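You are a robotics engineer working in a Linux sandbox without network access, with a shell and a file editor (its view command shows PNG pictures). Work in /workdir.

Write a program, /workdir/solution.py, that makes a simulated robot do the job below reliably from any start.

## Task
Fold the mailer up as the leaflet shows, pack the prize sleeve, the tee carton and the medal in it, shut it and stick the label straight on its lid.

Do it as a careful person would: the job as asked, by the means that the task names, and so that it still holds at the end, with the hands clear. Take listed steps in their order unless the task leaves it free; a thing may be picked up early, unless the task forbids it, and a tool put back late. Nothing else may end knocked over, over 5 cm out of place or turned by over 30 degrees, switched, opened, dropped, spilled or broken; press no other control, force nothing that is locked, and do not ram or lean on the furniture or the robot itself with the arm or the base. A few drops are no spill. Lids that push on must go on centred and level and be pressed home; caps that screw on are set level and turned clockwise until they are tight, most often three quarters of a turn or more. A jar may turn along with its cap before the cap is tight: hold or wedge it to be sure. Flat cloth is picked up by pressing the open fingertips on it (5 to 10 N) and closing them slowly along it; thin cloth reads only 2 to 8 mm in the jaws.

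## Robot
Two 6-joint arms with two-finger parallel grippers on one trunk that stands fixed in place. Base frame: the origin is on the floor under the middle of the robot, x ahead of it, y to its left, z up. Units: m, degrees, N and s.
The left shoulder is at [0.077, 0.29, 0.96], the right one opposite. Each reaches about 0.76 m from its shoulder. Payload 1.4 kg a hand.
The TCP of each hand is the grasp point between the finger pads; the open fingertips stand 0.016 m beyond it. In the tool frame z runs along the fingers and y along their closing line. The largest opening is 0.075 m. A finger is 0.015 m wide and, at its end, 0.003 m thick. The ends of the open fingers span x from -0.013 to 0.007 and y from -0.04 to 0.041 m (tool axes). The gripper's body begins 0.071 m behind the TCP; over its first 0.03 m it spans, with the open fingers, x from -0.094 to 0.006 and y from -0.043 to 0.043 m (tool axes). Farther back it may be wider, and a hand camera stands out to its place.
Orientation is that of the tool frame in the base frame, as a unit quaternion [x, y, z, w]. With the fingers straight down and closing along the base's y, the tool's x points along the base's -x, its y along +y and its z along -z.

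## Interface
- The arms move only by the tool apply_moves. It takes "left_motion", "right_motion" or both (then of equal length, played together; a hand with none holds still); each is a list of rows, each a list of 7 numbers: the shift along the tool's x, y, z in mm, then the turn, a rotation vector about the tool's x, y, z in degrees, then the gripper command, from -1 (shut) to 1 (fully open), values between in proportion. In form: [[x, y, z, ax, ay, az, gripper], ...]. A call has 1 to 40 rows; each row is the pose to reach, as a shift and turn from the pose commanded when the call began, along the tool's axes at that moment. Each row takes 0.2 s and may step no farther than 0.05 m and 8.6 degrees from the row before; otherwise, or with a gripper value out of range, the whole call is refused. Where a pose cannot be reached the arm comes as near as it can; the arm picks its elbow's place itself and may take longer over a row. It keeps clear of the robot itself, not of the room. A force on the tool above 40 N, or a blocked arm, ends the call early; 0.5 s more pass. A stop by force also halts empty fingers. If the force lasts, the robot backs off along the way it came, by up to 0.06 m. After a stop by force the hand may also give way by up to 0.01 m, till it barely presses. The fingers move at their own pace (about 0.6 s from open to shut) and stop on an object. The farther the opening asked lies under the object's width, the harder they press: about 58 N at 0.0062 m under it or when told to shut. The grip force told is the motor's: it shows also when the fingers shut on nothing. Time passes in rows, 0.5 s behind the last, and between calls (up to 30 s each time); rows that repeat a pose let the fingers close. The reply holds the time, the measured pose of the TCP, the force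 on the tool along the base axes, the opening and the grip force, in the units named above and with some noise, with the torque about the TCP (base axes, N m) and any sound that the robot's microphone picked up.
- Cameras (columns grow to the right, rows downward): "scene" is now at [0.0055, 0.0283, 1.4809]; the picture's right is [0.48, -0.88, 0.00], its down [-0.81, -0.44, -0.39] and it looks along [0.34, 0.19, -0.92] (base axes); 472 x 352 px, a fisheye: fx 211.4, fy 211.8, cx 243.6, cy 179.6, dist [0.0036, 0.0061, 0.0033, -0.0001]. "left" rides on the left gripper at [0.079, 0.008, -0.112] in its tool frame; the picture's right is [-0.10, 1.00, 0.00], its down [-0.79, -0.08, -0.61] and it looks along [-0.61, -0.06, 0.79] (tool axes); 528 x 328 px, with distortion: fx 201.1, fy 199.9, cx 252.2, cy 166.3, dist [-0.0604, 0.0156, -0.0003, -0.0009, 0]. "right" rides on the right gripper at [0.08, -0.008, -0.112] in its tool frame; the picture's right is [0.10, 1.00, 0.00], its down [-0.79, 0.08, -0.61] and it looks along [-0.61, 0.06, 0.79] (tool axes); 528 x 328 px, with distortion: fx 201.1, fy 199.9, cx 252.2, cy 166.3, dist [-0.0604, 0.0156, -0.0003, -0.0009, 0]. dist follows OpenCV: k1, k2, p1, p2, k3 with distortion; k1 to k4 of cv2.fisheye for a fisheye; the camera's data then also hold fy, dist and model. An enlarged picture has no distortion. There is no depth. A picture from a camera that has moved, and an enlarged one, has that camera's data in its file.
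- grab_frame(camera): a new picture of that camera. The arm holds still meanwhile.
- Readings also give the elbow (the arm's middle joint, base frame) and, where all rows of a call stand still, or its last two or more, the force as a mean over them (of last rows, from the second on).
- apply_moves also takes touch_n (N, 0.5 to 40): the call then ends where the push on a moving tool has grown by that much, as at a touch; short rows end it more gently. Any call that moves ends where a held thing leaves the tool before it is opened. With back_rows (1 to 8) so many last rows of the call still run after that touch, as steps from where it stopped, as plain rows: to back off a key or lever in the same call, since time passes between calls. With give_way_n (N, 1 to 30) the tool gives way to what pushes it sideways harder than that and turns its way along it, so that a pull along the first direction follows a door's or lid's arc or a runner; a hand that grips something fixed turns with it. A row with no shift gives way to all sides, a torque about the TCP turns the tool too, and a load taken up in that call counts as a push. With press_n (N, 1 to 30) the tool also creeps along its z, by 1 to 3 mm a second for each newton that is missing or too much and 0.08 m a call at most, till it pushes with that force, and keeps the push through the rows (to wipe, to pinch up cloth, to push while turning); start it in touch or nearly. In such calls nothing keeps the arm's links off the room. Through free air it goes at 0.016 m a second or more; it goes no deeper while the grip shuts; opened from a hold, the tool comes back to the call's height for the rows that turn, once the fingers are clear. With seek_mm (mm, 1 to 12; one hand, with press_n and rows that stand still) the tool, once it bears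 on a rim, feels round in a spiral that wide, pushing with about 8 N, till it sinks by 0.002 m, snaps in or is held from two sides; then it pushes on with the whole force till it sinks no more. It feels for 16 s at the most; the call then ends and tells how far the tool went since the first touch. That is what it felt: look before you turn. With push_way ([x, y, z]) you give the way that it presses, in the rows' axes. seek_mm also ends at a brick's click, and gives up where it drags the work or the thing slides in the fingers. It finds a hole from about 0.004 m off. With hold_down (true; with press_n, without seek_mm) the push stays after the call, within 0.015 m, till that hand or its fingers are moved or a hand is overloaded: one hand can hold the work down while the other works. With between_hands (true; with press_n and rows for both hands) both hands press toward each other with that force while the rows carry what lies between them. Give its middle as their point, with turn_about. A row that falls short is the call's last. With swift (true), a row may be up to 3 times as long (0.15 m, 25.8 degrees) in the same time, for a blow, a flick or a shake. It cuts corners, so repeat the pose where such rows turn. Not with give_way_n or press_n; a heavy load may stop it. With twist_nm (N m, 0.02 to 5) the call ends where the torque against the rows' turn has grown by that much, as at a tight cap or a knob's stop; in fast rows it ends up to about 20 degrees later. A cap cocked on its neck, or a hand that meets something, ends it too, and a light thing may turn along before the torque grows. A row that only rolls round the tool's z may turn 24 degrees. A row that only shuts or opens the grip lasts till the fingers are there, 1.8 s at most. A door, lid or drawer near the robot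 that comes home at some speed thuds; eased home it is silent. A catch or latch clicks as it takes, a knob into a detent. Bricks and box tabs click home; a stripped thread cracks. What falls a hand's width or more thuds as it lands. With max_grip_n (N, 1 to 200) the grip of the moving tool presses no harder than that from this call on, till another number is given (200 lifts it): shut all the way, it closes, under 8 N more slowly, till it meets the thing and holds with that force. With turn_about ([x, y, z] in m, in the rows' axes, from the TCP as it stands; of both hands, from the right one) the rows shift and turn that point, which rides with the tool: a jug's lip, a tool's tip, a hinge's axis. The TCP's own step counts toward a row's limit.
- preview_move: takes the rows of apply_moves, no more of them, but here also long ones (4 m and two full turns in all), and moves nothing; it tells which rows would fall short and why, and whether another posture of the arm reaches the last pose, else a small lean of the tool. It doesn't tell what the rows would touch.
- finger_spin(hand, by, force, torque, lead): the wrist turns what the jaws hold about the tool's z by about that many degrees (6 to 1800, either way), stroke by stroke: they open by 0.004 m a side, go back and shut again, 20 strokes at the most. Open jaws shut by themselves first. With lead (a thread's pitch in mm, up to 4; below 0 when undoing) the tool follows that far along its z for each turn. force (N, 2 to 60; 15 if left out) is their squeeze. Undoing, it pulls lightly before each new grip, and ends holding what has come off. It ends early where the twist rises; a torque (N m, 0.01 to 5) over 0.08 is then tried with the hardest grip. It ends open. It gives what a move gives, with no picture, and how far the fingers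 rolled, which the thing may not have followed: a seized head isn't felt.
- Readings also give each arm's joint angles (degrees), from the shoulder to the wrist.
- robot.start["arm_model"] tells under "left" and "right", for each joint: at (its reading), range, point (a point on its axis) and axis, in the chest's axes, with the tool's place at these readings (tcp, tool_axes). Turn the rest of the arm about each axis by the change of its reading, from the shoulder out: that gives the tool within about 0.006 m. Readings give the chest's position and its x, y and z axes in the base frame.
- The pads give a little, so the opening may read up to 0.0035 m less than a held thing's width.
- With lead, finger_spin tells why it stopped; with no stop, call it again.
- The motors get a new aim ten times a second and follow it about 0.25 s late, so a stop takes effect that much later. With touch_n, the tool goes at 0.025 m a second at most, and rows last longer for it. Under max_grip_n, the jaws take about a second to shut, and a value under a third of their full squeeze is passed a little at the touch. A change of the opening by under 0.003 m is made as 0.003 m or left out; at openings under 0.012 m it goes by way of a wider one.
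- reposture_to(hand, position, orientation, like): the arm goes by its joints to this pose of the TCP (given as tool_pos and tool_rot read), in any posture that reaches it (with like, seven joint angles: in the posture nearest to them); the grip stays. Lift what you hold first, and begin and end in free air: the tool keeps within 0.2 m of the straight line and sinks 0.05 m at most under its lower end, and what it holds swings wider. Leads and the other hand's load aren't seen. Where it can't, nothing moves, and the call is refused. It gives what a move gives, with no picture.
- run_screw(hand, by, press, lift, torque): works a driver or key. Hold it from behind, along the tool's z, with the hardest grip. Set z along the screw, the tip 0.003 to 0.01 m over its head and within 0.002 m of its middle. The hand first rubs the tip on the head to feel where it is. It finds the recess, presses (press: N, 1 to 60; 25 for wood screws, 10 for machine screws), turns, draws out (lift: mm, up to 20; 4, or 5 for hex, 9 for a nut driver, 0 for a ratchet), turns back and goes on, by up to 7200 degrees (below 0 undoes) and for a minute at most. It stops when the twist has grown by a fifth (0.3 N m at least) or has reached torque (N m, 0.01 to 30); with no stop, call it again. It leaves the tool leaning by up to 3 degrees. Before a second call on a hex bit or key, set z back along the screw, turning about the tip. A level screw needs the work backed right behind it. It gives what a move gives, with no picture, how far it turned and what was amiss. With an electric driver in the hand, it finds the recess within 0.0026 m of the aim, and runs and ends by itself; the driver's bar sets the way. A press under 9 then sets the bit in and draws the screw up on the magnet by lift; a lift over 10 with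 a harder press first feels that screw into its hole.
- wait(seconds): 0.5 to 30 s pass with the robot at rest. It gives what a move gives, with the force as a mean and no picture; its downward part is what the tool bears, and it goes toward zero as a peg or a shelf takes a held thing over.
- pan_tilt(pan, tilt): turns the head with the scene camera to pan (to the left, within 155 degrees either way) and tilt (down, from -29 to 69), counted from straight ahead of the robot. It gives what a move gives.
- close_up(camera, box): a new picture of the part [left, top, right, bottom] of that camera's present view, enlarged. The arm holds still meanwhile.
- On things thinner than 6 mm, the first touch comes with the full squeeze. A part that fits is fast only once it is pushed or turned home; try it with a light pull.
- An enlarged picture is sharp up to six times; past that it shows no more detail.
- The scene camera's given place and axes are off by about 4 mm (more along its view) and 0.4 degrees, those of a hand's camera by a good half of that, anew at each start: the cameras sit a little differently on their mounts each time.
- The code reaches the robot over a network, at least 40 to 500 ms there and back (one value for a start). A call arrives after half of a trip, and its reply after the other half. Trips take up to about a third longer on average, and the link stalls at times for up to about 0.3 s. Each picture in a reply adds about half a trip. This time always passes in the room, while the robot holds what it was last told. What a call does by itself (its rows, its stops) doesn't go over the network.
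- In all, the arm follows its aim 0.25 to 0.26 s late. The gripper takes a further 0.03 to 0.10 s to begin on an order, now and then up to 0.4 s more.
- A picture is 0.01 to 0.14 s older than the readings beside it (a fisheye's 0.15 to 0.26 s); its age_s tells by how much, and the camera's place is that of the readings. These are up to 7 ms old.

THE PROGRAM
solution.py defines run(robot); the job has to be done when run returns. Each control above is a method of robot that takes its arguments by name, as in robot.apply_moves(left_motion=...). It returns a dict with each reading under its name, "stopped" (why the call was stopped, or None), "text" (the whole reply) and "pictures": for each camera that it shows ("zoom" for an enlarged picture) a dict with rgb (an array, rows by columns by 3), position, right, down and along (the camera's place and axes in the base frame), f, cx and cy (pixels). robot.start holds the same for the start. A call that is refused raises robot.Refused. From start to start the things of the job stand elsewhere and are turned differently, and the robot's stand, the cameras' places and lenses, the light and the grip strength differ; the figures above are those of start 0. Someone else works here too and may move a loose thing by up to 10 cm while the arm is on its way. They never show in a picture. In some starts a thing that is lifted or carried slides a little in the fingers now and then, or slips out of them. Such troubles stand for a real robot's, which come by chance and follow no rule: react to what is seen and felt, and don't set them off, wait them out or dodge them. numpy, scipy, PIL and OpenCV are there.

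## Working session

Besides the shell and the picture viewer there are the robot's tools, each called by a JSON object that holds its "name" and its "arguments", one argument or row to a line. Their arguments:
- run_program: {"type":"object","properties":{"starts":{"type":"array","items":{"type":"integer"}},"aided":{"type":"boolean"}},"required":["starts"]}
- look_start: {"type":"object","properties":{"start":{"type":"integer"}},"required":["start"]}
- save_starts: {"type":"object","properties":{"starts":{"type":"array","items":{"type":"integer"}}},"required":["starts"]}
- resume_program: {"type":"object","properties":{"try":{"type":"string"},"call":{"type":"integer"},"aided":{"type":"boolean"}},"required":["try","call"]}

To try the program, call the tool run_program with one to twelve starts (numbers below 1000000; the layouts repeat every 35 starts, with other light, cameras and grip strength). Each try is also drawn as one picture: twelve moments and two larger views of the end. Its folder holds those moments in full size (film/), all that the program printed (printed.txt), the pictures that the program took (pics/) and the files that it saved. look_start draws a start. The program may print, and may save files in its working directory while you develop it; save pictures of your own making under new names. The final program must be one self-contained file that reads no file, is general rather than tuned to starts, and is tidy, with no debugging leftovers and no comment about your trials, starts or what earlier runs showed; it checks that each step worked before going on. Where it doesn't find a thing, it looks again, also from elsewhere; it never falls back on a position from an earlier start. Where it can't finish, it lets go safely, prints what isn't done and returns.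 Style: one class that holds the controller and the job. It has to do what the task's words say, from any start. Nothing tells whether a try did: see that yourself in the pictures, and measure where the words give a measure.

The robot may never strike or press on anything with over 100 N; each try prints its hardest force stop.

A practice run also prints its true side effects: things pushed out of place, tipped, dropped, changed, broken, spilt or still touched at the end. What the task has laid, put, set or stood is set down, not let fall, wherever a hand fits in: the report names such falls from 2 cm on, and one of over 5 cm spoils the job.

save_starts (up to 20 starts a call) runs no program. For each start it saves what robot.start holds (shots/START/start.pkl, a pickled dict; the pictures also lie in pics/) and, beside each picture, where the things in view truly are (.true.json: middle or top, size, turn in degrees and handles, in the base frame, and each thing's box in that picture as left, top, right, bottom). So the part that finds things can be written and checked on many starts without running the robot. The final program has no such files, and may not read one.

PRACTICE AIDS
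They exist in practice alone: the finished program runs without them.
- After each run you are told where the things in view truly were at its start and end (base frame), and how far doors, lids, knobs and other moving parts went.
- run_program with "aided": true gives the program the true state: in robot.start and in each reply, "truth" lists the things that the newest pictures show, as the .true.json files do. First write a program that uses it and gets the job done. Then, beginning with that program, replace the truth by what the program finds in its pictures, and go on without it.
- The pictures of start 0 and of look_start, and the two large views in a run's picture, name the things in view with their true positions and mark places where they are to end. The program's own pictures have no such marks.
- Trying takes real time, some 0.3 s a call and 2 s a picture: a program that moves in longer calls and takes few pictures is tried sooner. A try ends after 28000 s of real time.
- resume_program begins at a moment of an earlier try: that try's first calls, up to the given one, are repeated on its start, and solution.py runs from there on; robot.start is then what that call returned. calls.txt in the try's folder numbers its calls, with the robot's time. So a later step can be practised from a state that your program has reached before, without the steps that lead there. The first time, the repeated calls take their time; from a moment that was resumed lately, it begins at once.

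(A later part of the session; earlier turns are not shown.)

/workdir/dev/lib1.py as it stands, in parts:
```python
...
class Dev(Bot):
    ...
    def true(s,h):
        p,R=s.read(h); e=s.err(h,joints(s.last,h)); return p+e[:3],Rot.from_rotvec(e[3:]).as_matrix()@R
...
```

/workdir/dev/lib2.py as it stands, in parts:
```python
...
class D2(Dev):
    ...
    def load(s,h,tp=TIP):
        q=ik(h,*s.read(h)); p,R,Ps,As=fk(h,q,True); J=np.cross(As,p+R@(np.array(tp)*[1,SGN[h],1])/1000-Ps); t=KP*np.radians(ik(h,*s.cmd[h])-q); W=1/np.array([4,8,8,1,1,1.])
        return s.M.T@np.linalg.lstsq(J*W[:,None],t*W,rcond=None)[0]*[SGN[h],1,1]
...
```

```bash
cd /workdir; for f in model pnp cam fitarm2 e3 dry; do echo "--- $f"; cat dev/$f.py; done; cat dev/lg; cat dev/mont.py
```

```text
--- model
exec(open('/workdir/dev/ks.py').read())
EAR=[(80,52),(88,54.5),(124,55.5),(124,88),(99.5,102.5),(80,104)]
PAN={ # parent, hinge axis, hinge place, polygon (right half)
 'O':(None,None,0,[(-83.3,-49),(83.3,-49),(83.3,49),(-83.3,49)]),
 'F':('O','y',-49,[(-80,-49),(80,-49),(80,-106),(-80,-106)]),
 'B':('O','y',49,[(-80,49),(80,49),(80,106.3),(-80,106.3)]),
 'L':('B','y',106.3,[(-72,106.3),(72,106.3),(72,200.6),(-72,200.6)]),
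 'T':('L','y',200.6,[(-66.5,200.6),(66.5,200.6),(66.5,228),(59.5,245),(43,251.5),(-43,251.5),(-59.5,245),(-66.5,228)])}
for n,s in(('R',1),('L',-1)):
    mm=lambda P:[(x*s,y) for x,y in P]
    PAN[n+'fe']=('F','x',80*s,mm([(x,-y) for x,y in EAR])); PAN[n+'be']=('B','x',80*s,mm(EAR))
    PAN[n+'w']=('L','x',72*s,mm([(72,108),(90,115),(103,126),(119,148),(119,177),(72,194)]))
    PAN[n+'o']=('O','x',83.3*s,mm([(83.3,-50.3),(140.3,-50.3),(140.3,50.3),(83.3,50.3)]))
    PAN[n+'t']=(n+'o','x',140.3*s,mm([(140.3,-46.3),(147.2,-46.3),(147.2,46.3),(140.3,46.3)]))
    PAN[n+'i']=(n+'t','x',147.2*s,mm([(147.2,-46.3),(201,-43.3),(201,43.3),(147.2,46.3)]))
def frames(A):
    T={}
    for n,(p,ax,c,_) in PAN.items():
        if p is None: T[n]=(np.eye(3),np.array([0,0,1.35])); continue
        a=A.get(n,0)*np.sign(c); R=rot('x',a) if ax=='y' else rot('y',-a); o=np.array([0,c,0.]) if ax=='y' else np.array([c,0,0.])
        T[n]=(T[p][0]@R,T[p][1]+T[p][0]@(o-R@o))
    return T
def fill(P,st=3):
    P=np.array(P,np.float32); G=np.stack(np.meshgrid(np.arange(P[:,0].min(),P[:,0].max(),st),np.arange(P[:,1].min(),P[:,1].max(),st)),-1).reshape(-1,2)
    G=G[[cv2.pointPolygonTest(P,(float(a),float(b)),False)>=0 for a,b in G]]
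    E=np.vstack([np.linspace(a,b,int(np.linalg.norm(b-a)/st)+2) for a,b in zip(P,np.roll(P,1,0))]); G=np.vstack([G,E]); return np.c_[G,np.zeros(len(G))]
PTS={n:fill(v[3]) for n,v in PAN.items()}
def boxd(P,lo,hi):
    d=np.maximum(np.array(lo)-P,P-np.array(hi)); return np.linalg.norm(np.maximum(d,0),axis=1)+np.minimum(d.max(1),0)
def handd(P,w):
    """distance of tool-frame points (own-side) to the parts of the hand"""
    x,y,z=P.T; L=16-z; ay=abs(y)-w/2; th=np.interp(L,[0,26,60],[3,8,25])
    d=np.stack([-L,L-87,x-7,(-13-.7*L-x)*.82,-ay,(ay-th)*.93],1); f=np.linalg.norm(np.maximum(d,0),axis=1)+np.minimum(d.max(1),0)
    body=np.minimum(boxd(P,(-94,-43,-101),(6,43,-71)),np.maximum(np.hypot(x+44,y)-36,np.maximum(z+101,-260-z)))
    cam=np.minimum(boxd(P,(65,-24,-135),(102,10,-100)),boxd(P,(0,-12,-135),(70,12,-118)))
    return dict(f=f,body=body,cam=cam)
def handpts(w):
    P=[(x,s*(w/2+t),16-L) for s in(1,-1) for L,T in((0,3),(26,8),(60,25),(87,25)) for t in(0,T) for x in(7,-13-.7*L)]
    P+=[(x,y,z) for x in(-94,6) for y in(-43,43) for z in(-71,-101)]+[(x,y,z) for x in(65,102) for y in(-24,10) for z in(-135,-100)]
    P+=[(-44+36*cd(a),36*sd(a),z) for a in range(0,360,45) for z in(-101,-200)]
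    return np.array(P,float)
def clear(A,v,R,w,tp,skip=()):
    p=np.array(v,float)-R@np.array(tp,float); T=frames(A); out=[((handpts(w)@R.T+p)[:,2].min(),'table')]
    for n in PAN:
        P=(PTS[n]@T[n][0].T+T[n][1]-p)@R
        for k,d in handd(P,w).items():
            if not(k=='f' and n in skip): out.append((d.min()-1.35,k+'-'+n))
    out.sort(); return out
def best(h,poses,Xs=(.34,.38,.42,.46),Ys=(0.03,),yaws=(-135,-120,-105,-90,-75,-60,-45)):
    for Y in Ys:
      for X in Xs: print(f'  {h} X{X} Y{Y}',' '.join(f'{y}:{min(feas(h,X,Y,y,v,R,tp) for v,R,w,tp in poses):4.0f}' for y in yaws))
def show(tag,A,pose,skip=()): print(tag,' '.join(f'{n}:{d:.0f}' for d,n in clear(A,*pose,skip=skip)[:3]))
def world(h,X,Y,yaw,v,R,w,tp):
    g=SGN[h]; S=np.array([g,1,1.]); T=np.array([1,g,1.]); M=rot('z',yaw); R=M@(S[:,None]*R*T[None])
    return np.array([X,Y,.74])*1000+M@(np.array(v)*S)-R@(np.array(tp)*T),R
def armdist(B,pl,pr):
    D={}
    for h,po in(('left',pl),('right',pr)):
        p,R=world(h,*B,*po); q=ik(h,p/1000,R)
        if q is None: return -99
        Ps=fk(h,q,True)[2]*1000; u=np.linspace(0,1,8)[:,None]; T=np.array([1,SGN[h],1])
        H=handpts(po[2]); H=np.vstack([H,(H+np.roll(H,1,0))/2])
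        D[h]=(p,R,T,po[2],(H*T)@R.T+p,np.vstack([Ps[2]+(Ps[3]-Ps[2])*u,Ps[3]+(Ps[4]-Ps[3])*u]))
    d=np.linalg.norm(D['left'][5][:,None]-D['right'][5][None],axis=-1).min()-85
    for a,c in(('left','right'),('right','left')):
        p,R,T,w=D[a][:4]; d=min(d,*(x.min() for x in handd((D[c][4]-p)@R*T,w).values()),*(x.min()-42 for x in handd((D[c][5]-p)@R*T,w).values()))
    return d
--- pnp
import sys; sys.path.insert(0,'dev')
from cam import *
exec(open('dev/lib0.py').read()); exec(open('dev/kin2.py').read())
from scipy.optimize import least_squares
HALF=[(10.5,-106),(80,-106),(80,-104),(99.5,-102.5),(124,-88),(124,-55.5),None,(126,-50.3),(140.3,-50.3),(140.3,-46.3),(201,-43.3),(201,-10),None,(201,10),(201,43.3),(140.3,46.3),(140.3,50.3),(126,50.3),None,(124,55.5),(124,88),(99.5,102.5),(88,103.4),None,(90,115),(103,126),(119,148),(119,177),(72,194),(72,200.6),(66.5,200.6),(66.5,228),(64.5,238),(59.5,245),(52,250),(43,251.5),(0,251.5)]
def outline(st=5.):
    P=[];N=[]
    for a,b in zip(HALF,HALF[1:]):
        if a is None or b is None: continue
        a,b=np.array(a),np.array(b); L=np.linalg.norm(b-a)
        if L<8: continue
        t=(b-a)/L; n=max(1,int(round((L-4)/st)))
        for u in (np.arange(n)+.5)/n*(L-4)+2:
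            for s in (1,-1): P.append((a+t*u)*[s,1]); N.append(np.array([t[1],-t[0]])*[s,1])
    return np.c_[np.array(P)/1000,np.zeros(len(P))],np.c_[N,np.zeros(len(P))]
OP,ON=outline()
def green(rgb):
    f=cv2.GaussianBlur(rgb.astype(np.float32),(0,0),0.6); return (f[...,1]-f[...,0])/(f[...,1]+f[...,0]+8)
def samp(im,u): return cv2.remap(im,u[...,0].astype(np.float32),u[...,1].astype(np.float32),cv2.INTER_LINEAR,borderValue=np.nan)
def moved(c,x):
    c=dict(c); R=Rot.from_rotvec(x[:3]).as_matrix()
    for k in('right','down','along'): c[k]=R@c[k]
    c['position']=c['position']+x[3:6]; return c
def edges(c,G,P,N,rng):
    u=proj(c,P); n=proj(c,P+N*1e-3)-u; T=np.cross([0,0,1],N); t=proj(c,P+T*1e-3)-u; t/=np.linalg.norm(t,axis=1,keepdims=True)
    n-=t*(n*t).sum(1,keepdims=True); n/=np.linalg.norm(n,axis=1,keepdims=True)
    o=np.arange(-rng-4,rng+4.01,0.5); S=samp(G,u[:,None]+n[:,None]*o[None,:,None])
    ins=(S[:,:-16]+S[:,2:-14]+S[:,4:-12])/3; out=(S[:,12:-4]+S[:,14:-2]+S[:,16:])/3
    d=S[:,6:-10]-S[:,10:-6]; d=np.where((ins>0.04)&(out<-0.045),d,0); d=np.nan_to_num(d)
    oo=o[8:-8]; k=np.argmax(d*np.exp(-0.5*(oo/(rng))**2),1); i=np.arange(len(P)); ok=(d[i,k]>0.05)&((P-c['position'])@c['along']>0.02)
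    w=np.where(np.abs(oo[None]-oo[k][:,None])<=1.6,np.maximum(d-0.4*d[i,k][:,None],0),0); off=(w*oo).sum(1)/(w.sum(1)+1e-9)
    return ok,u+n*off[:,None],n
def pnp(c,P,N):
    G=green(c['rgb']); x=np.zeros(6)
    best=-1
    for a in np.arange(-8,8.1,1):
      for b in np.arange(-8,8.1,1):
        for r in (-5,-2.5,0,2.5,5):
            y=np.r_[np.radians(a*c['right']+b*c['down']+r*c['along']),0,0,0]; cc=moved(c,y)
            ii=samp(G,proj(cc,P-N*0.006)[None])[0]; oo=samp(G,proj(cc,P+N*0.006)[None])[0]
            sc=((ii>0.04)&(oo<-0.045)).sum()
            if sc>best: best,x=sc,y
    for rng in (10,6,4,3,2,2):
        ok,q,n=edges(moved(c,x),G,P,N,rng)
        f=lambda y:np.r_[((proj(moved(c,y),P[ok])-q[ok])*n[ok]).sum(1),y[3:]/0.03]
        r=least_squares(f,x,loss='cauchy',f_scale=max(0.4,rng/5)); x=r.x
    res=r.fun[:-3]
    return x,ok,q,n,res
if __name__=='__main__':
  np.set_printoptions(precision=2,suppress=True,linewidth=200)
  for s in (12,14,18):
    log,T=pickle.load(open(f'runs/007_start{s}/calib.pkl','rb')); m=T['mailer']; R=rot('z',m['yaw']); O=np.array([*m['centre'][:2],0.7427])
    P=OP@R.T+O; N=ON@R.T; out=[]; ims=[]
    for h,c,r,cmd in log:
        x,ok,q,n,res=pnp(c,P,N); out.append((h,c,r,cmd,x,ok,q,n))
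        if h!='scene':
            p=np.array(r[h+'_tool_pos']); Rr=Rot.from_quat(r[h+'_tool_rot']).as_matrix(); dR=Rot.from_rotvec(x[:3]).as_matrix()
            pt=c['position']+x[3:]+dR@(p-c['position'])
            if s==12: print(h,ok.sum(),f'{np.median(abs(res)):.2f}','rot(tool)',np.degrees(Rr.T@x[:3]),'tcp err',(pt-p)*1000,'lag',(p-cmd[0])*1000)
        else: print(h,ok.sum(),np.median(abs(res)),np.degrees(x[:3]),x[3:]*1000)
        im=c['rgb'][:,:,::-1].copy()
        for u,k in zip(proj(moved(c,x),P),ok):
            if abs(u).max()<1e4: cv2.circle(im,(int(u[0]+.5),int(u[1]+.5)),1,(0,0,255) if k else (255,0,0),-1)
        ims.append(im)
    pickle.dump((out,T),open(f'dev/pnp{s}.pkl','wb'))
    if s==12: cv2.imwrite('t.png',np.vstack([np.hstack(ims[i:i+3]) for i in (1,4,17)]))
--- cam
import numpy as np, json, cv2
def load(f):
    c=json.load(open(f[:-4]+'.json')); c={k:(np.array(v) if isinstance(v,list) else v) for k,v in c.items()}
    c['rgb']=cv2.imread(f)[:,:,::-1].copy(); return c
def proj(c,P):
    d=np.asarray(P)-c['position']; x,y,z=d@c['right'],d@c['down'],d@c['along']
    if c.get('model')=='fisheye':
        r=np.hypot(x,y)+1e-12; th=np.arctan2(r,z); k=c['dist']; t=th*(1+k[0]*th**2+k[1]*th**4+k[2]*th**6+k[3]*th**8); x,y=t*x/r,t*y/r
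    else:
        x,y=x/z,y/z
        if 'dist' in c:
            k=c['dist']; r2=x*x+y*y; f=1+k[0]*r2+k[1]*r2*r2
            x,y=x*f+2*k[2]*x*y+k[3]*(r2+2*x*x),y*f+k[2]*(r2+2*y*y)+2*k[3]*x*y
    return np.stack([c['cx']+c['f']*x,c['cy']+c.get('fy',c['f'])*y],-1)
def ortho(c,O,ex,ey,xr,yr,res):
    xs=np.arange(xr[0],xr[1],res); ys=np.arange(yr[1],yr[0],-res)
    X,Y=np.meshgrid(xs,ys); P=O+X[...,None]*ex/1000+Y[...,None]*ey/1000
    u=proj(c,P).astype(np.float32)
    return cv2.remap(c['rgb'],u[...,0],u[...,1],cv2.INTER_CUBIC)
def grid(im,xr,yr,res,st=10):
    im=im.copy(); ov=im.copy()
    for x in range(int(np.ceil(xr[0]/st))*st,int(xr[1]),st):
        u=int(round((x-xr[0])/res)); cv2.line(ov,(u,0),(u,im.shape[0]),(255,255,255) if x%50 else (255,0,0),1)
    for y in range(int(np.ceil(yr[0]/st))*st,int(yr[1]),st):
        v=int(round((yr[1]-y)/res)); cv2.line(ov,(0,v),(im.shape[1],v),(255,255,255) if y%50 else (255,0,0),1)
    im=cv2.addWeighted(im,0.75,ov,0.25,0)
    for x in range(int(np.ceil(xr[0]/st))*st,int(xr[1]),st*2): cv2.putText(im,str(x),(int((x-xr[0])/res)-8,12),0,0.38,(255,255,0),1)
    for y in range(int(np.ceil(yr[0]/st))*st,int(yr[1]),st*2): cv2.putText(im,str(y),(0,int((yr[1]-y)/res)+4),0,0.38,(255,255,0),1)
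    return im
--- fitarm2
import sys; sys.path.insert(0,'dev')
from fitarm import *
def basis(h,q,names):
    p,R,Ps,As=fk(h,q,True); J=np.vstack([np.cross(As,p-Ps).T,As.T]); cols=[];pri=[]
    if 'off' in names:
        cols+=list(J.T); pri+=[np.radians(2)]*6
    if 'sag' in names:
        t=gtorque(h,q)
        for i,sg in zip((1,2,3,4),(.001,.002,.02,.02)): cols.append(J[:,i]*t[i]); pri.append(sg)
    if 'play' in names:
        t=gtorque(h,q)
        for i in (3,4): cols.append(J[:,i]*np.tanh(t[i]/0.05)); pri.append(0.005)
    if 'base' in names:
        for a in np.eye(3): cols.append(np.r_[a,0,0,0]); pri.append(.003)
        for a in np.eye(3)[:2]: cols.append(np.r_[np.cross(a,p-Ps[1]),a]); pri.append(.005)
    if 'len' in names:
        for i in (1,2): d=Ps[i+1]-Ps[i]; cols.append(np.r_[d/np.linalg.norm(d),0,0,0]); pri.append(.002)
    if 'gain' in names:
        for i in range(6): cols.append(J[:,i]*np.radians(q[i]-[30,40,80,50,80,0][i])); pri.append(.01)
    if 'cam' in names:
        cp=p+R@[.08,0,-.112]
        for a in R.T: cols.append(np.r_[a,0,0,0]); pri.append(.003)
        for a in R.T: cols.append(np.r_[np.cross(a,p-cp),a]); pri.append(.005)
    return np.array(cols).T,np.array(pri)
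def data(s):
    out,T=pickle.load(open(f'dev/pnp{s}.pkl','rb')); m=T['mailer']; R=rot('z',m['yaw']); O=np.array([*m['centre'][:2],0.7427]); P=OP@R.T+O
    D={'left':[],'right':[]}
    for h,c,r,cmd,x,ok,q,n in out:
        if h=='scene' or ok.sum()<100: continue
        p=np.array(r[h+'_tool_pos']); dR=Rot.from_rotvec(x[:3]).as_matrix(); pt=c['position']+x[3:]+dR@(p-c['position'])
        f=lambda y:((proj(moved(c,np.r_[y[3:],y[:3]+p-c['position']-Rot.from_rotvec(y[3:]).as_matrix()@(p-c['position'])]),P[ok])-q[ok])*n[ok]).sum(1)
        y=np.r_[pt-p,x[:3]]; f0=f(y); J=np.array([(f(y+e*1e-5)-f0)/1e-5 for e in np.eye(6)]).T
        C=np.linalg.inv(J.T@J)*0.5**2+np.diag([.0003]*3+[.001]*3)**2
        D[h].append((joints(r,h),y,C))
    return D
def fit(h,D,names):
    A=0;b=0
    for q,y,C in D:
        B,pri=basis(h,q,names); W=np.linalg.inv(C); A=A+B.T@W@B; b=b+B.T@W@y
    return np.linalg.solve(A+np.diag(pri**-2.),b)
if __name__=='__main__':
  DD={s:data(s) for s in (12,14,18)}
  for names in (['off','cam'],['off','cam','sag'],['off','cam','sag','base'],['off','cam','sag','base','len'],['off','cam','sag','base','play'],['off','cam','sag','base','gain'],['off','cam','sag','base','gain','play','len']):
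    E=[]
    for s in DD:
      for h,D in DD[s].items():
        if len(D)<8: continue
        for i,(q,y,C) in enumerate(D):
            w=fit(h,D[:i]+D[i+1:],names); E.append(y-basis(h,q,names)[0]@w)
        if len(names)==4: w=fit(h,D,names); print('   ',s,h,np.degrees(w[:6]),(w[6:]*1000).round(1))
    E=np.array(E); print(names,'LOO mm',E[:,:3].std(0)*1000,'deg',np.degrees(E[:,3:].std(0)))
--- e3
def run(robot):
    b=Bot(robot); rng=np.random.default_rng(1); log=[]
    park={'left':[0.22,0.45,0.98],'right':[0.22,-0.45,0.98]}
    b.move({h:[(park[h],DOWN,1)] for h in park},hold=2)
    b.call('pan_tilt',pan=0,tilt=60)
    cam=b.frame('scene'); m=np.array(b.truth['mailer']['centre'])
    log.append(('scene',b.zoom('scene',cam,m+[0.07,0,0],66),None,None))
    for h in park:
        s=1 if h=='left' else -1; n=0
        while n<16:
            p=m+[rng.uniform(-0.05,0.15),rng.uniform(-0.08,0.18)*s,rng.uniform(0.07,0.16)]
            R=rot('z',rng.uniform(-100,40)*s)@rot('y',rng.uniform(-40,25))@rot('x',rng.uniform(-35,35))@DOWN
            if margin(h,p,R)<6: continue
            c=p+R@[0.08,0,-0.112]; al=R@[-0.61,0,0.79]; hit=c+al*(0.74-c[2])/al[2]
            if al[2]>-0.6 or np.linalg.norm(hit-m-[0.05,0,0])>0.2: continue
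            n+=1
            r=b.go(h,p,R,1 if n%4 else -1,hold=4)
            if 'reach' in r['text'] or r['stopped']: print(r['text'])
            cam=b.frame(h)
            log.append((h,cam,{k:v for k,v in b.last.items() if k!='pictures'},(p,R)))
        b.go(h,[0.3,0.25*s,0.98],DOWN,1); b.go(h,park[h],DOWN,1)
    pickle.dump((log,b.truth),open('calib.pkl','wb'))
--- dry
# dry run of solution.py against a stub robot: reports joint margins and refusals
import os,sys,pickle,numpy as np
from scipy.spatial.transform import Rotation as Rot
src=open('/workdir/solution.py').read(); st=pickle.load(open(f'/workdir/shots/{sys.argv[1] if len(sys.argv)>1 else 12}/start.pkl','rb'))
os.chdir('/tmp'); G={}; exec(src,G)
class R:
    class Refused(Exception): pass
    def __init__(s): s.start=st; s.s=dict(st); s.s['truth']=[dict(name='mailer',centre=[*map(float,sys.argv[2:4]),.741],yaw=float(sys.argv[4]),tilt=0)] if len(sys.argv)>2 else []; s.s['truth']+=[t for f in __import__('glob').glob(f'/workdir/shots/{sys.argv[1]}/pics/*.true.json') for t in __import__('json').load(open(f))['things'] if not t['name'].startswith('mailer')]; s.start=s.s; s.s['text']='heard: click'; s.s['stopped']=None; s.n=0; s.t=0
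    def apply_moves(s,**k):
        s.n+=1; s.s=dict(s.s); worst=[]
        for h in('left','right'):
            rows=k.get(h+'_motion')
            if not rows: continue
            p=np.array(s.s[h+'_tool_pos']); R0=Rot.from_quat(s.s[h+'_tool_rot']); m=99; bd=9
            for r in rows:
                p1=p+R0.apply(r[:3])/1000; R1=R0*Rot.from_rotvec(np.radians(r[3:6])); mm=G['margin'](h,p1,R1.as_matrix()); q=G['ik'](h,p1,R1.as_matrix())
                if q is not None: mm=min(mm,162-q[2])
                if q is not None:
                    _,_,Ps,_=G['fk'](h,q,True); u=np.linspace(0,1,6)[:,None]; S=np.vstack([Ps[2]+(Ps[3]-Ps[2])*u,Ps[3]+(Ps[4]-Ps[3])*u,Ps[4]+R1.as_matrix()[:,2]*0.09*u])
                    bd=min(bd,np.linalg.norm(np.maximum(np.stack([S[:,0],abs(S[:,1])-.08,S[:,2]-.82],-1),0),axis=-1).min())
                if mm<m: m,qq=mm,q
            if bd<0.21: print('call',s.n,h,'body',round(bd,3))
            if m<6: print('call',s.n,h,'margin',round(m,1),qq)
            s.s[h+'_tool_pos']=list(p1); s.s[h+'_tool_rot']=list(R1.as_quat()); s.s[h+"_width"]=max((r[6]+1)*0.0375,0.001)
            if q is not None: s.s[h+'_joint angles']=[q[0],q[1],0,*q[2:]]
            s.s[h+'_ft_force']=[0,0,17.]; s.s[h+'_wrist_torque']=[0,0,0.]; n=len(rows)
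        s.t+=n*0.2+0.7
        return s.s
    def other(s,**k):
        s.n+=1; s.t+=0.4; r=dict(s.s); r['pictures']={**st['pictures'],'zoom':st['pictures']['scene']}; return r
    def __getattr__(s,n): return s.other
_b=G['D2'].box
def _box(s):
    if not hasattr(s,'_1'): _b(s); s._1=1
G['D2'].box=_box
r=R(); G['run'](r); print('calls',r.n,'time',round(r.t))
#!/bin/bash
# usage: lg cols width [glob]  : log and montage of the newest run
d=$(ls -d /workdir/runs/* | tail -1); cd $d; sed 's/ [A-Za-z]*=-\?[01]\.[0-9]\b//g; s/array//' log.txt
[ -n "$1" ] && python3 /workdir/dev/mont.py /workdir/t.png $1 $2 ${3:-v_*.png}
import sys,cv2,glob,numpy as np,os
# usage: mont.py out cols size files...
out,cols,size=sys.argv[1],int(sys.argv[2]),int(sys.argv[3]); fs=sys.argv[4:]
ims=[]
for f in fs:
    im=cv2.imread(f); k=size/im.shape[1]; im=cv2.resize(im,None,fx=k,fy=k,interpolation=cv2.INTER_AREA if k<1 else cv2.INTER_CUBIC)
    cv2.putText(im,os.path.basename(f)[:-4],(3,14),0,0.5,(0,255,255),1); ims.append(im)
rows=[]
for i in range(0,len(ims),cols):
    g=ims[i:i+cols]; H=max(x.shape[0] for x in g)
    g=[np.pad(x,((0,H-x.shape[0]),(0,size-x.shape[1]),(0,0))) for x in g]
    while len(g)<cols: g.append(g[0]*0)
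    rows.append(np.hstack(g))
cv2.imwrite(out,np.vstack(rows))
```

```bash
cd /workdir; ls runs | tail -30; ls runs/007_start12 runs/007_start12/pics | head -80; cat dev/e40.py dev/e41.py dev/e42.py dev/e44.py dev/e45.py; python3 - <<'E'
import json
t=json.load(open('/workdir/shots/12/pics/000_scene.true.json'))
for x in t['things']: print(x)
E
```

```text
039_start12
040_start12
041_start12
042_start12
043_start12
044_start12
045_start12
046_start12
047_start12
048_start12
049_start12
050_start12
051_start12
052_start12
053_start12
054_start12
055_start12
056_start12
057_start12
058_start12
059_start12
060_start12
061_start12
062_start12
063_start12
064_start12
065_start12
066_start12
067_start12
068_start12
runs/007_start12:
calib.pkl
calls.txt
film.png
printed.txt
solution.py
def run(robot):
    b=D2(robot); b.dz={'left':0,'right':-3}; h='left'; b.look(None,h); b.box(); b.M=rot('z',-90); b.O=b.W((-2,-2,0))
    R=lambda ln:rot('y',ln)@ori(-90,28,0); b.cmd[h]=b.aim(h,(80,-4,9),R(-3),0,TIP)[:2]; b.grip[h]=-1
    for g in (10,4,1):
        b.m(h,((80,-4,9),R(-3),0,TIP),hold=8,max_grip_n=g); log(g,b.last[h+'_finger_force'],b.w(h)); b.look(None,h)
    b.m(h,((80,-4,9),R(0),0,TIP,dn(3)),hold=3,max_grip_n=8); log(b.last[h+'_finger_force'],b.w(h)); b.look(None,h)
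    for be in (5,10,15,20):
        w=(9+48*sd(be))/cd(be); b.m(h,((75.5,-4,9),R(-be),0,FP(w),(1,0,-5)),hold=3,turn=2); b.say('lean',h,FP(b.w(h))); b.look(f'l{be}',h)
    b.m(h,((75,-4,9),R(-be),45,FP(w)),hold=3); b.look(None,h)
def run(robot):
    b=D2(robot); b.dz={'left':0,'right':-3}; h,o='left','right'; b.look(None,h); b.box(); b.O=b.W((-1,-1,0))
    b.cmd[h]=b.aim(h,*die(53,10,-3,-1,-3))[:2]; b.say('holder',o)
    R=rot('y',-3)@ori(-90,28,0)
    r=b.m(h,*[((86,-4,9),R,w,FM(w),dn(1)) for w in (28,22,16,10)],hold=2,max_grip_n=45); b.say('close',h,FP(b.w(h))); b.say('holder',o); b.call('wait',seconds=1); b.say('holder',o); log(r['text'][:1500])
def run(robot):
    b=D2(robot); b.dz={'left':0,'right':-3}; h,o='left','right'; b.look(None,h); b.box(); b.O=b.W((-1,-1,0))
    b.cmd[h]=b.aim(h,*die(53,10,-3,-1,-3))[:2]; b.grip[o]=-1
    log(latch(b,h,1)); b.park(h); b.say('holder',o)
    R=b.true(o)[1]; b.go(o,None,None,-.3,hold=2); b.go(o,b.cmd[o][0]-R[:,2]*.035+UP*.03); b.go(o,b.cmd[o][0]+UP*.05,hold=2); b.say('free',o); b.park(o); b.look('sc'); b.box()
    side(b,'right',.41,.06,False,1)
def run(robot):
    b=D2(robot); b.dz={'left':0,'right':-3}; o,h='left','right'; b.look(); b.box()
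    pack(b,'left','prize sleeve',30,9,27,2.7); pack(b,'left','tee carton',-26,7,8,2.7); pack(b,'right','medal',22,7,8,20.7)
    foldwing(b,'left',14); foldwing(b,'right',10)
    if preflap(b,h): close(b,h)
    b.look('end')
def run(robot):
    import time; t0=time.time(); log(time.strftime('%X'))
    b=D2(robot); b.dz={'left':0,'right':-3}; o,h='left','right'; b.look(); b.box()
    if preflap(b,h): close(b,h)
    b.look('end'); log(time.strftime('%X'),time.time()-t0,b.last['time_s']-robot.start['time_s'])
{'name': 'mailer', 'centre': [0.384, 0.056, 0.741], 'size': [0.166, 0.098, 0.003], 'yaw': -91.0, 'tilt': 0, 'foot_top_z': [0.74, 0.743], 'box': [194, 275, 240, 303]}
{'name': 'prize sleeve', 'centre': [0.609, 0.286, 0.761], 'size': [0.088, 0.043, 0.043], 'yaw': -170.0, 'tilt': 0, 'foot_top_z': [0.74, 0.783], 'box': [160, 231, 173, 254]}
{'name': 'mailer inside', 'top': [0.388, 0.056, 0.743], 'size': [0.122, 0.071], 'yaw': -91.0}
{'name': 'tee carton', 'centre': [0.455, 0.383, 0.749], 'size': [0.076, 0.04, 0.018], 'yaw': 111.0, 'tilt': 0, 'foot_top_z': [0.74, 0.758], 'box': [132, 262, 153, 282]}
{'name': 'medal', 'centre': [0.355, -0.209, 0.749], 'size': [0.05, 0.05, 0.018], 'yaw': -172.0, 'tilt': 0, 'foot_top_z': [0.74, 0.758], 'box': [279, 281, 296, 297]}
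{'name': 'label', 'centre': [0.602, -0.17, 0.804], 'size': [0.056, 0.072, 0.0], 'yaw': -97.0, 'tilt': 0, 'foot_top_z': [0.804, 0.805]}
{'name': 'mailer right front ear', 'centre': [0.307, -0.044, 0.741], 'handles': [[0.311, -0.06, 0.741]], 'moves': 'turns', 'axis': [-1.0, 0.01, 0.0], 'pivot': [0.305, -0.023, 0.741], 'now': -0.0, 'shut_open': [90.0, 0.0], 'box': [239, 299, 253, 313]}
{'name': 'mailer right outer wall', 'centre': [0.383, -0.056, 0.741], 'moves': 'turns', 'axis': [-1.0, 0.01, 0.0], 'pivot': [0.383, -0.027, 0.741], 'now': -0.0, 'shut_open': [90.0, 0.0], 'box': [239, 277, 257, 300]}
{'name': 'mailer right wall top', 'centre': [0.383, -0.088, 0.741], 'moves': 'turns', 'axis': [-1.0, 0.01, 0.0], 'pivot': [0.383, -0.084, 0.741], 'now': -0.0, 'shut_open': [90.0, 0.0]}
{'name': 'mailer front wall', 'centre': [0.307, 0.057, 0.741], 'moves': 'turns', 'axis': [0.01, 1.0, 0.0], 'pivot': [0.335, 0.056, 0.741], 'now': 0.0, 'shut_open': [90.0, 0.0], 'box': [194, 298, 240, 317]}
{'name': 'mailer right inner wall', 'centre': [0.382, -0.119, 0.741], 'handles': [[0.382, -0.139, 0.741]], 'moves': 'turns', 'axis': [-1.0, 0.01, 0.0], 'pivot': [0.383, -0.091, 0.741], 'now': -0.0, 'shut_open': [90.0, 0.0], 'box': [256, 287, 272, 298]}
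{'name': 'mailer right back ear', 'centre': [0.459, -0.046, 0.741], 'handles': [[0.455, -0.062, 0.741]], 'moves': 'turns', 'axis': [-1.0, 0.01, 0.0], 'pivot': [0.461, -0.025, 0.741], 'now': 0.0, 'shut_open': [90.0, 0.0]}
{'name': 'mailer left front ear', 'centre': [0.309, 0.158, 0.741], 'handles': [[0.313, 0.174, 0.741]], 'moves': 'turns', 'axis': [1.0, -0.01, 0.0], 'pivot': [0.307, 0.137, 0.741], 'now': -0.0, 'shut_open': [90.0, 0.0], 'box': [183, 301, 198, 315]}
{'name': 'mailer back wall', 'centre': [0.462, 0.055, 0.741], 'moves': 'turns', 'axis': [-0.01, -1.0, 0.0], 'pivot': [0.433, 0.055, 0.741], 'now': -0.0, 'shut_open': [90.0, 0.0], 'box': [197, 265, 229, 280]}
{'name': 'mailer left outer wall', 'centre': [0.385, 0.168, 0.741], 'moves': 'turns', 'axis': [1.0, -0.01, 0.0], 'pivot': [0.385, 0.139, 0.741], 'now': -0.0, 'shut_open': [90.0, 0.0], 'box': [178, 277, 199, 302]}
{'name': 'mailer right lid wing', 'centre': [0.537, -0.038, 0.741], 'handles': [[0.546, -0.058, 0.741]], 'moves': 'turns', 'axis': [-1.0, 0.01, 0.0], 'pivot': [0.535, -0.018, 0.741], 'now': 0.0, 'shut_open': [90.0, 0.0], 'box': [234, 250, 242, 256]}ls: cannot access 'runs/007_start12/pics': No such file or directory
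```

```bash
cd /workdir; for r in 046 047 048; do echo "== $r"; sed 's/ [A-Za-z]*=-\?[01]\.[0-9]\b//g; s/array//' runs/${r}_start12/log.txt | cut -c1-170; done; ls runs/046_start12 | head -20; tail -2 runs/068_start12/calls.txt
```

```text
== 046
[4] look None | box [0. 0. 1.] -91.0 0
[7] item l at [ 0.4 -0.7 14.8] F [-1.   0.1  3. ] load [ 0.9  0.9 -4.6] w 0.0
[15] item l at [-1.1 -0.1 21.3] F [-0.5 -1.4  0. ] load [ 0.1  0.2 -0.4] w 42.3
[22] look None | box [0. 0. 1.] -91.0 0
[25] slid l at [161.9 390.8   0.3] F [0.7 2.1 4.6] load [-1.4 -1.7 -5.3] w 0.0
   want [162.  389.8  -0.2]
[25] slid r at [ 13.3 491.7   2.6] F [ 1.5 -3.7  3.9] load [-0.9  1.6 -4.8] w 0.0
   want [ 16.2 486.6   2.3]
[27] look slide | box [-6.8 44.9  2. ] -38.0 0
[0.4 0.1 0.7]
[41] look None F=6.6 | box [ 0.4 -2.2  2. ] -38.0 0
[53] look None F=8.6 | box [-0.8 -0.6  2. ] -38.0 0
[65] look None F=11.4 | box [-0.8 -0.6  2. ] -38.0 0
[77] look None F=16.2 | box [-0.2 -1.4  2. ] -38.0 0
[79] under l at [-30.3 -85.2   1.3] F [-0.  -0.2  0.2] load [-0.   0.9 -0.3] w 39.9
F=16.2
[81] grip l at [-31.  -74.9  22.5] F [1.4 0.8 1.1] load [ 0.2  0.2 -0.5] w 2.5
[82] look grip F=31.8 | box [-0.9  4.4  4. ] -37.0 2
[83] rot45 l at [-30.1 -71.1  22.1] F [-1.3 -0.7  1.9] load [ 0.3  0.3 -4.1] w 2.5
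   Tq [30.6 11.6 -1. ] F=42.6
[85] rot65 l at [-31.1 -61.5  29.6] F [-1.4 -0.6  3.9] load [ 0.1 -0.1 -5.3] w 2.5
   Tq [24.1 12.9 -6. ] F=62.3
[87] rot100 l at [-31.  -39.8  33.5] F [ 0.2 -0.2  3.9] load [-0.1 -0.8 -5.9] w 2.5
   Tq [12.8 18.  -7. ] F=97.5
[89] rot148 l at [-32.1 -16.3  18.9] F [ 1.9 -1.2  8.3] load [-0.3 -0.9 -5.3] w 2.7
   Tq [ 42.5 -15.4  13. ] F=142.3
[91] rot120 l at [-32.8 -27.8  28.7] F [-0.5  1.5  5.2] load [-0.2 -1.1 -5.9] w 2.5
   Tq [-2.2 18.2 -6. ] F=119.4
[93] rot85 l at [-33.2 -50.9  34.4] F [1.3 0.2 0.2] load [ 0.4 -0.1 -2. ] w 2.5
   Tq [ 6.4 11.5 -0. ] F=84.8
[96] look rest F=75.2 | box [1.7 2.6 2. ] -38.0 0
[97] look end F=75.2 | box [1.7 2.6 2. ] -38.0 0
== 047
[2] look None F=75.2 | box [0. 0. 2.] -38.0 0
F=142.5
F=146.4
[9] look rest F=87.5 Lfe=-10.4 Rfe=-10.4 | box [ 1.2 -8.   2. ] -38.0 0
[16]  a 3 Lbe=3.4 w 64.6 [63.6 66.4 -2. ] [128.2  66.4  -1.3]
[18]  a 10 w 41.7 [70.6 67.6 -1.2] [112.   67.2   3.9]
slipped
[22] look None F=87.3 Lfe=-10.4 | box [-2.8  0.3  2. ] -38.0 0
[28]  a 4 Lbe=5.1 w 64.0 [63.2 66.3 -1.9] [127.1  66.1   0.2]
[30]  a 14 Lbe=19.1 w 60.7 [63.4 66.7 -1.3] [122.9  66.4  10.8]
[32]  a 26 Lbe=10.4 w 50.1 [65.9 66.8 -0.9] [111.8  66.4  19.2]
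LIMIT left [ 24.1  71.3  48.3  92.8 106.7  77.5]
[34]  a 36 Lbe=10.4 w 25.5 [68.7 67.4 -0.8] [90.1 67.2 13. ]
slipped
LIMIT left [ 23.8  67.2  55.   90.1 106.8  77.3]
LIMIT left [ 23.8  67.2  55.   90.1 106.8  77.3]
   ! left hand out of reach, approached as far as the arm can: row 2 (row 2: joint 4 at its end (1 is at the shoulder); short by 0.01 m and 1.0 degrees)
[38] look None F=87.3 Lfe=-10.4 Lbe=10.4 | box [-0.6  0.8  2. ] -38.0 0
[40] under l at [96.4 74.1 -0.8] F [2.6 0.2 2.2] load [15.7  0.9  3.5] w 35.7
[41] look under F=87.2 Lfe=-10.4 Lbe=11.7 | box [15.4 -1.9  2. ] -39.0 0
[42] grip l at [81.6 74.9 17.8] F [-0.  -0.9  2.1] load [16.9  1.1  1. ] w 1.9
[43] look grip F=87.1 Lfe=-10.3 Lbe=34.2 | box [24.2 -0.1  2. ] -38.0 0
[44] ear l at [41.3 76.2 31.6] F [-0.6 -0.8  7.6] load [ 4.6 -0.6 -5.3] w 1.9
[45] look ear F=87.1 Lfe=-10.3 Lbe=101.4 | box [36.1  4.1  3. ] -36.0 1
[48] look rest F=87.1 Lfe=-10.3 Lbe=47.7 | box [33.   1.7  2. ] -37.0 0
[49] grip l at [82.2 77.3 22.5] F [ 0.9 -1.9  0.5] load [8.1 1.  3.4] w 2.1
[50] look grip2 F=87.0 Lfe=-10.3 Lbe=62.1 | box [10.  5.  4.] -36.0 1
[51] wall l at [83.9 40.6 30.4] F [0.1 1.9 1.6] load [ 7.2 -1.9  8.5] w 2.1
[52] look w60 F=86.8 B=57.2 Lfe=-10.3 Lbe=62.6 | box [9.4 5.8 2. ] -34.0 0
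[55] look c1 F=86.8 B=31.1 Lfe=-10.3 Lbe=63.3 | box [10.3  7.9  4. ] -68.0 3
[58] look c2 F=86.8 B=45.3 Lfe=-10.3 Lbe=64.7 | box [2.6 8.6 5. ] -98.0 4
[59] wall l at [101.5  42.1  22.3] F [-0.2  1.5  3.5] load [ 3.9 -5.2 -2.7] w 2.1
[60] look w85 F=86.7 B=83.3 Lfe=-10.3 Lbe=26.6 Lw=-4.7 | box [3.6 2.7 2. ] -99.0 0
[61] wall l at [102.2  41.   20.4] F [-1.4  0.2  4.1] load [ 4.  -4.7 -3.1] w 2.1
[62] look w105 F=86.7 B=104.5 Lfe=-10.3 Lw=-28.9 | box [ 5.1 -0.1  2. ] -98.0 1
[63] wall l at [98.9 29.1 20.3] F [ 2.2 -3.4 15.2] load [ 5.2 -6.  -7.9] w 3.4
[64] look w146 F=86.7 B=136.9 L=3.3 Lfe=-10.3 Lw=-25.6 | box [ 8.4 -1.6  6. ] -98.0 4
[65] look sc F=86.7 B=136.9 L=3.3 Lfe=-10.3 Lw=-25.6 | box [ 8.4 -1.6  6. ] -98.0 4
[69] look c3 F=86.6 B=85.2 Lfe=-10.3 Lbe=8.5 Lw=-16.3 | box [-1. -2.  3.] -98.0 1
[70] look sc F=86.6 B=85.2 Lfe=-10.3 Lbe=8.5 Lw=-16.3 | box [-1. -2.  3.] -98.0 1
== 048
[2] look None F=86.6 B=85.2 Lfe=-10.3 Lbe=8.5 Lw=-16.3 | box [0. 0. 3.] -98.0 1
[7] look free F=86.6 B=81.2 Lfe=-10.3 Lbe=11.0 Lw=-14.1 | box [-0.1  1.   1. ] -98.0 0
[14] grip l at [114.   53.6  36.8] F [1.3 0.  1.6] load [-1.6  0.5 -1.8] w 1.9
[16] look be B=75.9 Lbe=137.9 Lw=-14.1 Rfe=-10.3 | box [-0.1  1.   2. ] -98.0 0
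[19] look None Lbe=81.7 Lw=-14.1 Rfe=-10.3 | box [-0.1  1.   2. ] -99.0 0
[22] grip l at [110.3 -46.6  39. ] F [-0.  -0.8 -0.3] load [-0.6  0.3 -2.9] w 1.9
[24] look fe F=86.0 Lfe=142.9 Lbe=81.7 Rfe=-10.3 | box [-0.1  1.   2. ] -98.0 0
[27] look None F=85.6 B=75.9 Lfe=83.2 Lw=-14.1 Rfe=-10.3 | box [-0.1  1.   2. ] -98.0 0
[31] look ears F=85.6 Lfe=83.2 Lbe=81.7 Lw=-14.1 Rfe=-10.3 | box [-0.1  1.   2. ] -98.0 0
[33] front l at [ 44.9 -47.1  42.8] F [ 0.1 -0.1  1.7] load [-1.4  0.7 -3.5] w 2.2
[37] look None F=83.9 Lfe=83.1 Lbe=81.6 Lw=-14.1 Rfe=-10.3 | box [ 2.2 12.9  1. ] -76.0 0
[44] grip r at [112.3  50.6  33.2] F [1.3 0.9 1.9] load [-0.7  0.  -0.6] w 1.9
[46] look be B=75.9 Lfe=83.1 Lbe=81.6 Rbe=137.3 | box [-1.   0.2  2. ] -75.0 0
[49] look None Lfe=83.1 Lbe=81.6 Lw=-14.1 Rbe=81.2 | box [-1.   0.2  2. ] -75.0 0
[52] grip r at [108.5 -50.   36.4] F [ 0.2 -0.5  1.1] load [ 0.1 -0.1 -0.7] w 1.9
[54] look fe F=85.6 Lfe=83.1 Lbe=81.6 Rfe=144.5 Rbe=81.2 | box [-0.2 -1.   2. ] -76.0 0
[57] look None F=85.7 B=75.4 Lfe=83.1 Lbe=81.6 Lw=-14.1 Rfe=84.1 | box [-0.2 -1.   2. ] -76.0 0
[61] look ears F=85.7 Lfe=83.1 Lbe=81.6 Lw=-14.1 | box [-0.2 -1.   2. ] -76.0 0
calls.txt
film.png
log.txt
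printed.txt
solution.py
v_027_slide.png
v_080_under.png
v_082_grip.png
v_084_r45.png
v_086_r65.png
v_088_r100.png
v_090_r148.png
v_092_r120.png
v_094_r85.png
v_096_rest.png
v_097_end.png
494 893.6 s apply_moves
495 893.8 s close_up
```

```bash
cd /workdir; for r in 060 067; do echo "== $r"; sed 's/ [A-Za-z]*=-\?[01]\.[0-9]\b//g; s/array//' runs/${r}_start12/log.txt | cut -c1-200; done
```

```text
== 060
[1] look None F=87.6 B=88.0 Lo=89.5 Lt=83.3 Li=96.0 Lfe=89.4 Lbe=89.4 Lw=-14.0 Ri=15.4 | box [0. 0. 3.] -90.0 1
[3] up r at [69.5 -6.5 80.8] F [ 1.8 -1.5  2.4] load [-4.3  2.1 -6.2] w 30.6
[4] look None F=87.4 Lo=89.5 Lt=83.3 Li=96.0 Lfe=89.4 Ro=90.4 Rt=12.5 Ri=30.8 Rfe=90.0 Rbe=90.0 | box [0. 0. 2.] -90.0 1
[5] mid r at [63.  -7.1 44.5] F [-0.8  0.1  3.1] load [-0.6 -0.2 -7.6] w 24.8
[6] look None F=86.4 Lo=89.5 Lt=83.3 Li=96.0 Lfe=89.4 Ro=89.7 Rt=98.5 Ri=35.7 Rfe=89.4 Rbe=89.4 | box [0. 0. 2.] -90.0 0
[7] low r at [50.1 -8.5 12.2] F [ 0.8 -0.4  1.1] load [-0.4  1.  -3.7] w 34.2
[8] look None F=86.6 Lo=89.5 Lt=83.3 Li=96.0 Lfe=89.4 Ro=89.0 Rt=98.1 Ri=54.6 Rfe=89.3 Rbe=89.3 | box [0. 0. 2.] -90.0 0
[9] close r at [74.6 -5.5 12.2] F [-0.8 -0.4 -0.9] load [-0.1  1.1 -2.6] w 10.3
[10] look None F=86.6 B=88.3 Lo=89.5 Lt=83.3 Li=96.0 Lfe=89.4 Ro=89.8 Rt=70.2 Ri=108.5 Rfe=89.5 Rbe=89.5 | box [-1.  0.  1.] -89.0 0
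[11] shut r at [80.  -5.4 12.3] F [ 0.3 -0.8 -0.1] load [-0.1  0.8 -1.4] w 8.9
   ! heard: click
[14] lean r at [65.4 -3.8 13.1] F [ 2.3 -1.6  6.2] load [ 2.9  0.1 -4.9] w 14.9
[15] look None F=87.9 B=88.4 Li=96.0 Lfe=89.4 Ro=90.4 Rt=85.3 Ri=95.2 Rfe=90.0 Rbe=90.0 | box [-10.   6.   4.] -89.0 1
[17] look None F=89.1 B=89.1 Lt=83.3 Ro=89.5 Rt=84.8 Ri=94.4 Rfe=89.4 Rbe=89.4 | box [-2.  3.  1.] -89.0 0
[20] look sc F=89.1 B=89.1 Lo=89.5 Lt=83.3 Li=96.0 Lfe=89.4 Lw=-14.0 Rt=84.8 | box [-2.  3.  1.] -89.0 0
[22] at l at [ 0.4 -2.3 28.6] F [-0.1 -1.1  0.6] load [ 0.   0.6 -1.2] w 71.7
[23] item l at [ 0.1  0.2 28.4] F [ 0.1 -0.4 -0.6] load [ 0.1  0.1 -0.5] w 42.8
[26] over l at [36.5  2.7 97.8] F [ 0.  -0.8 -1.5] load [-0.  -0.2  1.2] w 42.4
[27] look opri F=89.2 B=89.5 Lo=89.5 Lt=83.3 Li=96.0 Lfe=89.4 Lw=-12.7 Rt=84.8 | box [106.3 -42.9   1. ] -89.0 0
[29] set l at [35.   3.5 30.7] F [ 1.8 -0.5  1.3] load [-0.2  0.7 -2.2] w 42.4
[33] look pri F=89.3 Lt=83.3 Ro=89.5 Rt=84.8 Ri=94.4 Rfe=89.4 Rbe=89.4 | box [103.4 -32.8   1. ] -100.0 0
prize sleeve [-144.    10.2   21. ] -79.0
[35] at l at [ 2.9 -2.5 10.8] F [0.4 0.8 0.7] load [-0.1  0.7 -1.6] w 72.5
[36] item l at [ 1.1 -0.9  8.4] F [-0.3 -0.5  1.4] load [-0.1  0.2 -0.3] w 38.7
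[39] over l at [-20.3   0.3  81.5] F [ 0.6 -1.3 -1.1] load [ 0.1  0.1 -0. ] w 38.5
[40] look otee F=89.4 B=90.1 Lo=89.5 Lt=83.3 Li=96.0 Lfe=89.4 Lw=-13.7 Rt=84.8 | box [46.9 -0.9  2. ] -114.0 1
[42] set l at [-21.9   3.   13.7] F [-0.4 -1.6  2.1] load [-0.1  0.5 -2.7] w 38.5
[46] look tee F=89.4 B=89.7 Lw=-13.7 Ro=89.5 Rt=84.8 Ri=94.4 Rfe=89.4 | box [48.5  1.4  1. ] -113.0 0
tee carton [-27.8  -1.   12. ] 283.0
[48] at r at [-0.2  6.7 17.4] F [ 0.6 -1.6  3.9] load [ -0.1   4.2 -10.3] w 71.8
[49] item r at [-1.   8.5 16.8] F [ 0.6 -0.9  1.4] load [ 0.   2.7 -7.6] w 35.5
[52] over r at [24.3 12.8 85.6] F [ 1.3 -1.1  0.4] load [-0.3  0.4 -1.3] w 35.5
[53] look omed F=89.4 B=89.7 Lt=83.3 Ro=89.5 Rt=84.6 Ri=94.6 Rfe=89.4 | box [-12.3   3.5   3. ] -112.0 2
[55] set r at [24.7 10.6 37.3] F [ 0.3 -0.7  0.6] load [-0.3  0.7 -2. ] w 35.5
[59] look med F=89.4 B=89.5 Lw=-13.7 Ro=89.5 Rt=84.6 Ri=94.6 Rfe=89.4 | box [-11.7   7.    1. ] -111.0 0
medal [36.7 -6.3 12. ] 268.0
[62] side r at [ 79.9 -26.3  45. ] F [ 2.4 -3.2  7.1] load [-0.1  0.5 -7.2] w 9.0
NO IK left [531.3  40.6 894.1]
== 067
08:34:01
[2] look None F=89.5 Lo=89.5 Lt=82.8 Li=96.4 Lfe=89.4 Lw=78.8 Rt=83.9 Rw=79.4 | box [0. 0. 1.] -88.0 0
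[5] flap r at [ 27.2  54.4 179.6] F [-0.6 -0.6  0.9] load [-0.3  0.  -0.5] w 1.9
[6] flap r at [ 26.3  35.2 150.8] F [ 1.3 -0.5  2.9] load [-0.8  1.7 -2.6] w 1.9
[9] look frest F=89.5 B=89.9 T=50.6 Lw=78.8 Ro=89.5 Rt=83.9 Ri=95.3 Rfe=89.4 Rw=79.4 | box [-1.6 12.1  1. ] -88.0 0
[13] c r at [ 18.3 -31.   55.5] F [ 0.9 -0.9  8.3] load [-1.9  2.6 -7.8] w 30.7
   want [ 18.  -30.4  52.4] [ 0.   0.  -5.5]
[14] look in F=89.5 B=91.3 L=66.7 T=131.8 Lw=88.3 Ro=89.5 Rt=83.9 Ri=95.3 Rfe=89.4 Rw=88.3 | box [0. 0. 1.] -88.0 0
[18.4 -7.  76.7]
[15] rel r at [23.1 -1.9 74.1] F [0.  0.1 2.3] load [ 0.2 -1.5 -2.6] w 63.9
[16] look rel F=89.4 B=91.3 L=67.8 T=104.4 Lw=88.4 Ro=89.5 Rt=84.0 Ri=95.3 Rfe=89.4 Rw=88.4 | box [-0. -1.  1.] -88.0 0
[17] up r at [22.3 -1.8 75.5] F [ 0.1 -0.8 -0.7] load [ 0.4 -1.6  0.6] w 63.8
[18] look None F=89.4 B=91.3 L=67.6 T=104.5 Lw=88.4 Ro=89.5 Rt=84.0 Ri=95.3 Rfe=89.4 Rw=88.4 | box [ 1. -1.  1.] -88.0 0
[19] dn r at [22.1 -4.6 67.2] F [-0.7  0.1  3.5] load [-1.3  0.3 -5. ] w 63.8
[20] look None F=89.4 B=91.3 L=76.1 T=100.7 Lw=88.6 Ro=89.5 Rt=84.0 Ri=95.3 Rfe=89.4 Rw=88.6 | box [ 1. -1.  1.] -88.0 0
[21] press r at [25.  -9.6 52. ] F [-0.2  1.5  9.9] load [  0.   -1.3 -10.6] w 63.8
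[22] look press F=89.1 B=91.3 L=91.5 T=88.1 Lw=88.9 Ro=89.5 Rt=84.0 Ri=95.3 Rfe=89.4 Rw=88.9 | box [ 0.9 -3.   1. ] -89.0 0
[25] look off F=89.1 B=91.3 L=91.4 T=88.1 Lt=82.8 Ro=89.5 Rt=84.0 Ri=95.3 Rfe=89.4 Rw=88.9 | box [ 0.9 -3.   1. ] -89.0 0
[27] look end F=89.1 B=91.3 L=91.4 T=88.1 Lo=89.5 Lt=82.8 Li=96.4 Lfe=89.4 Lw=88.9 Rt=84.0 | box [ 0.9 -3.   1. ] -89.0 0
08:37:45 224.76072096824646 57.0
```

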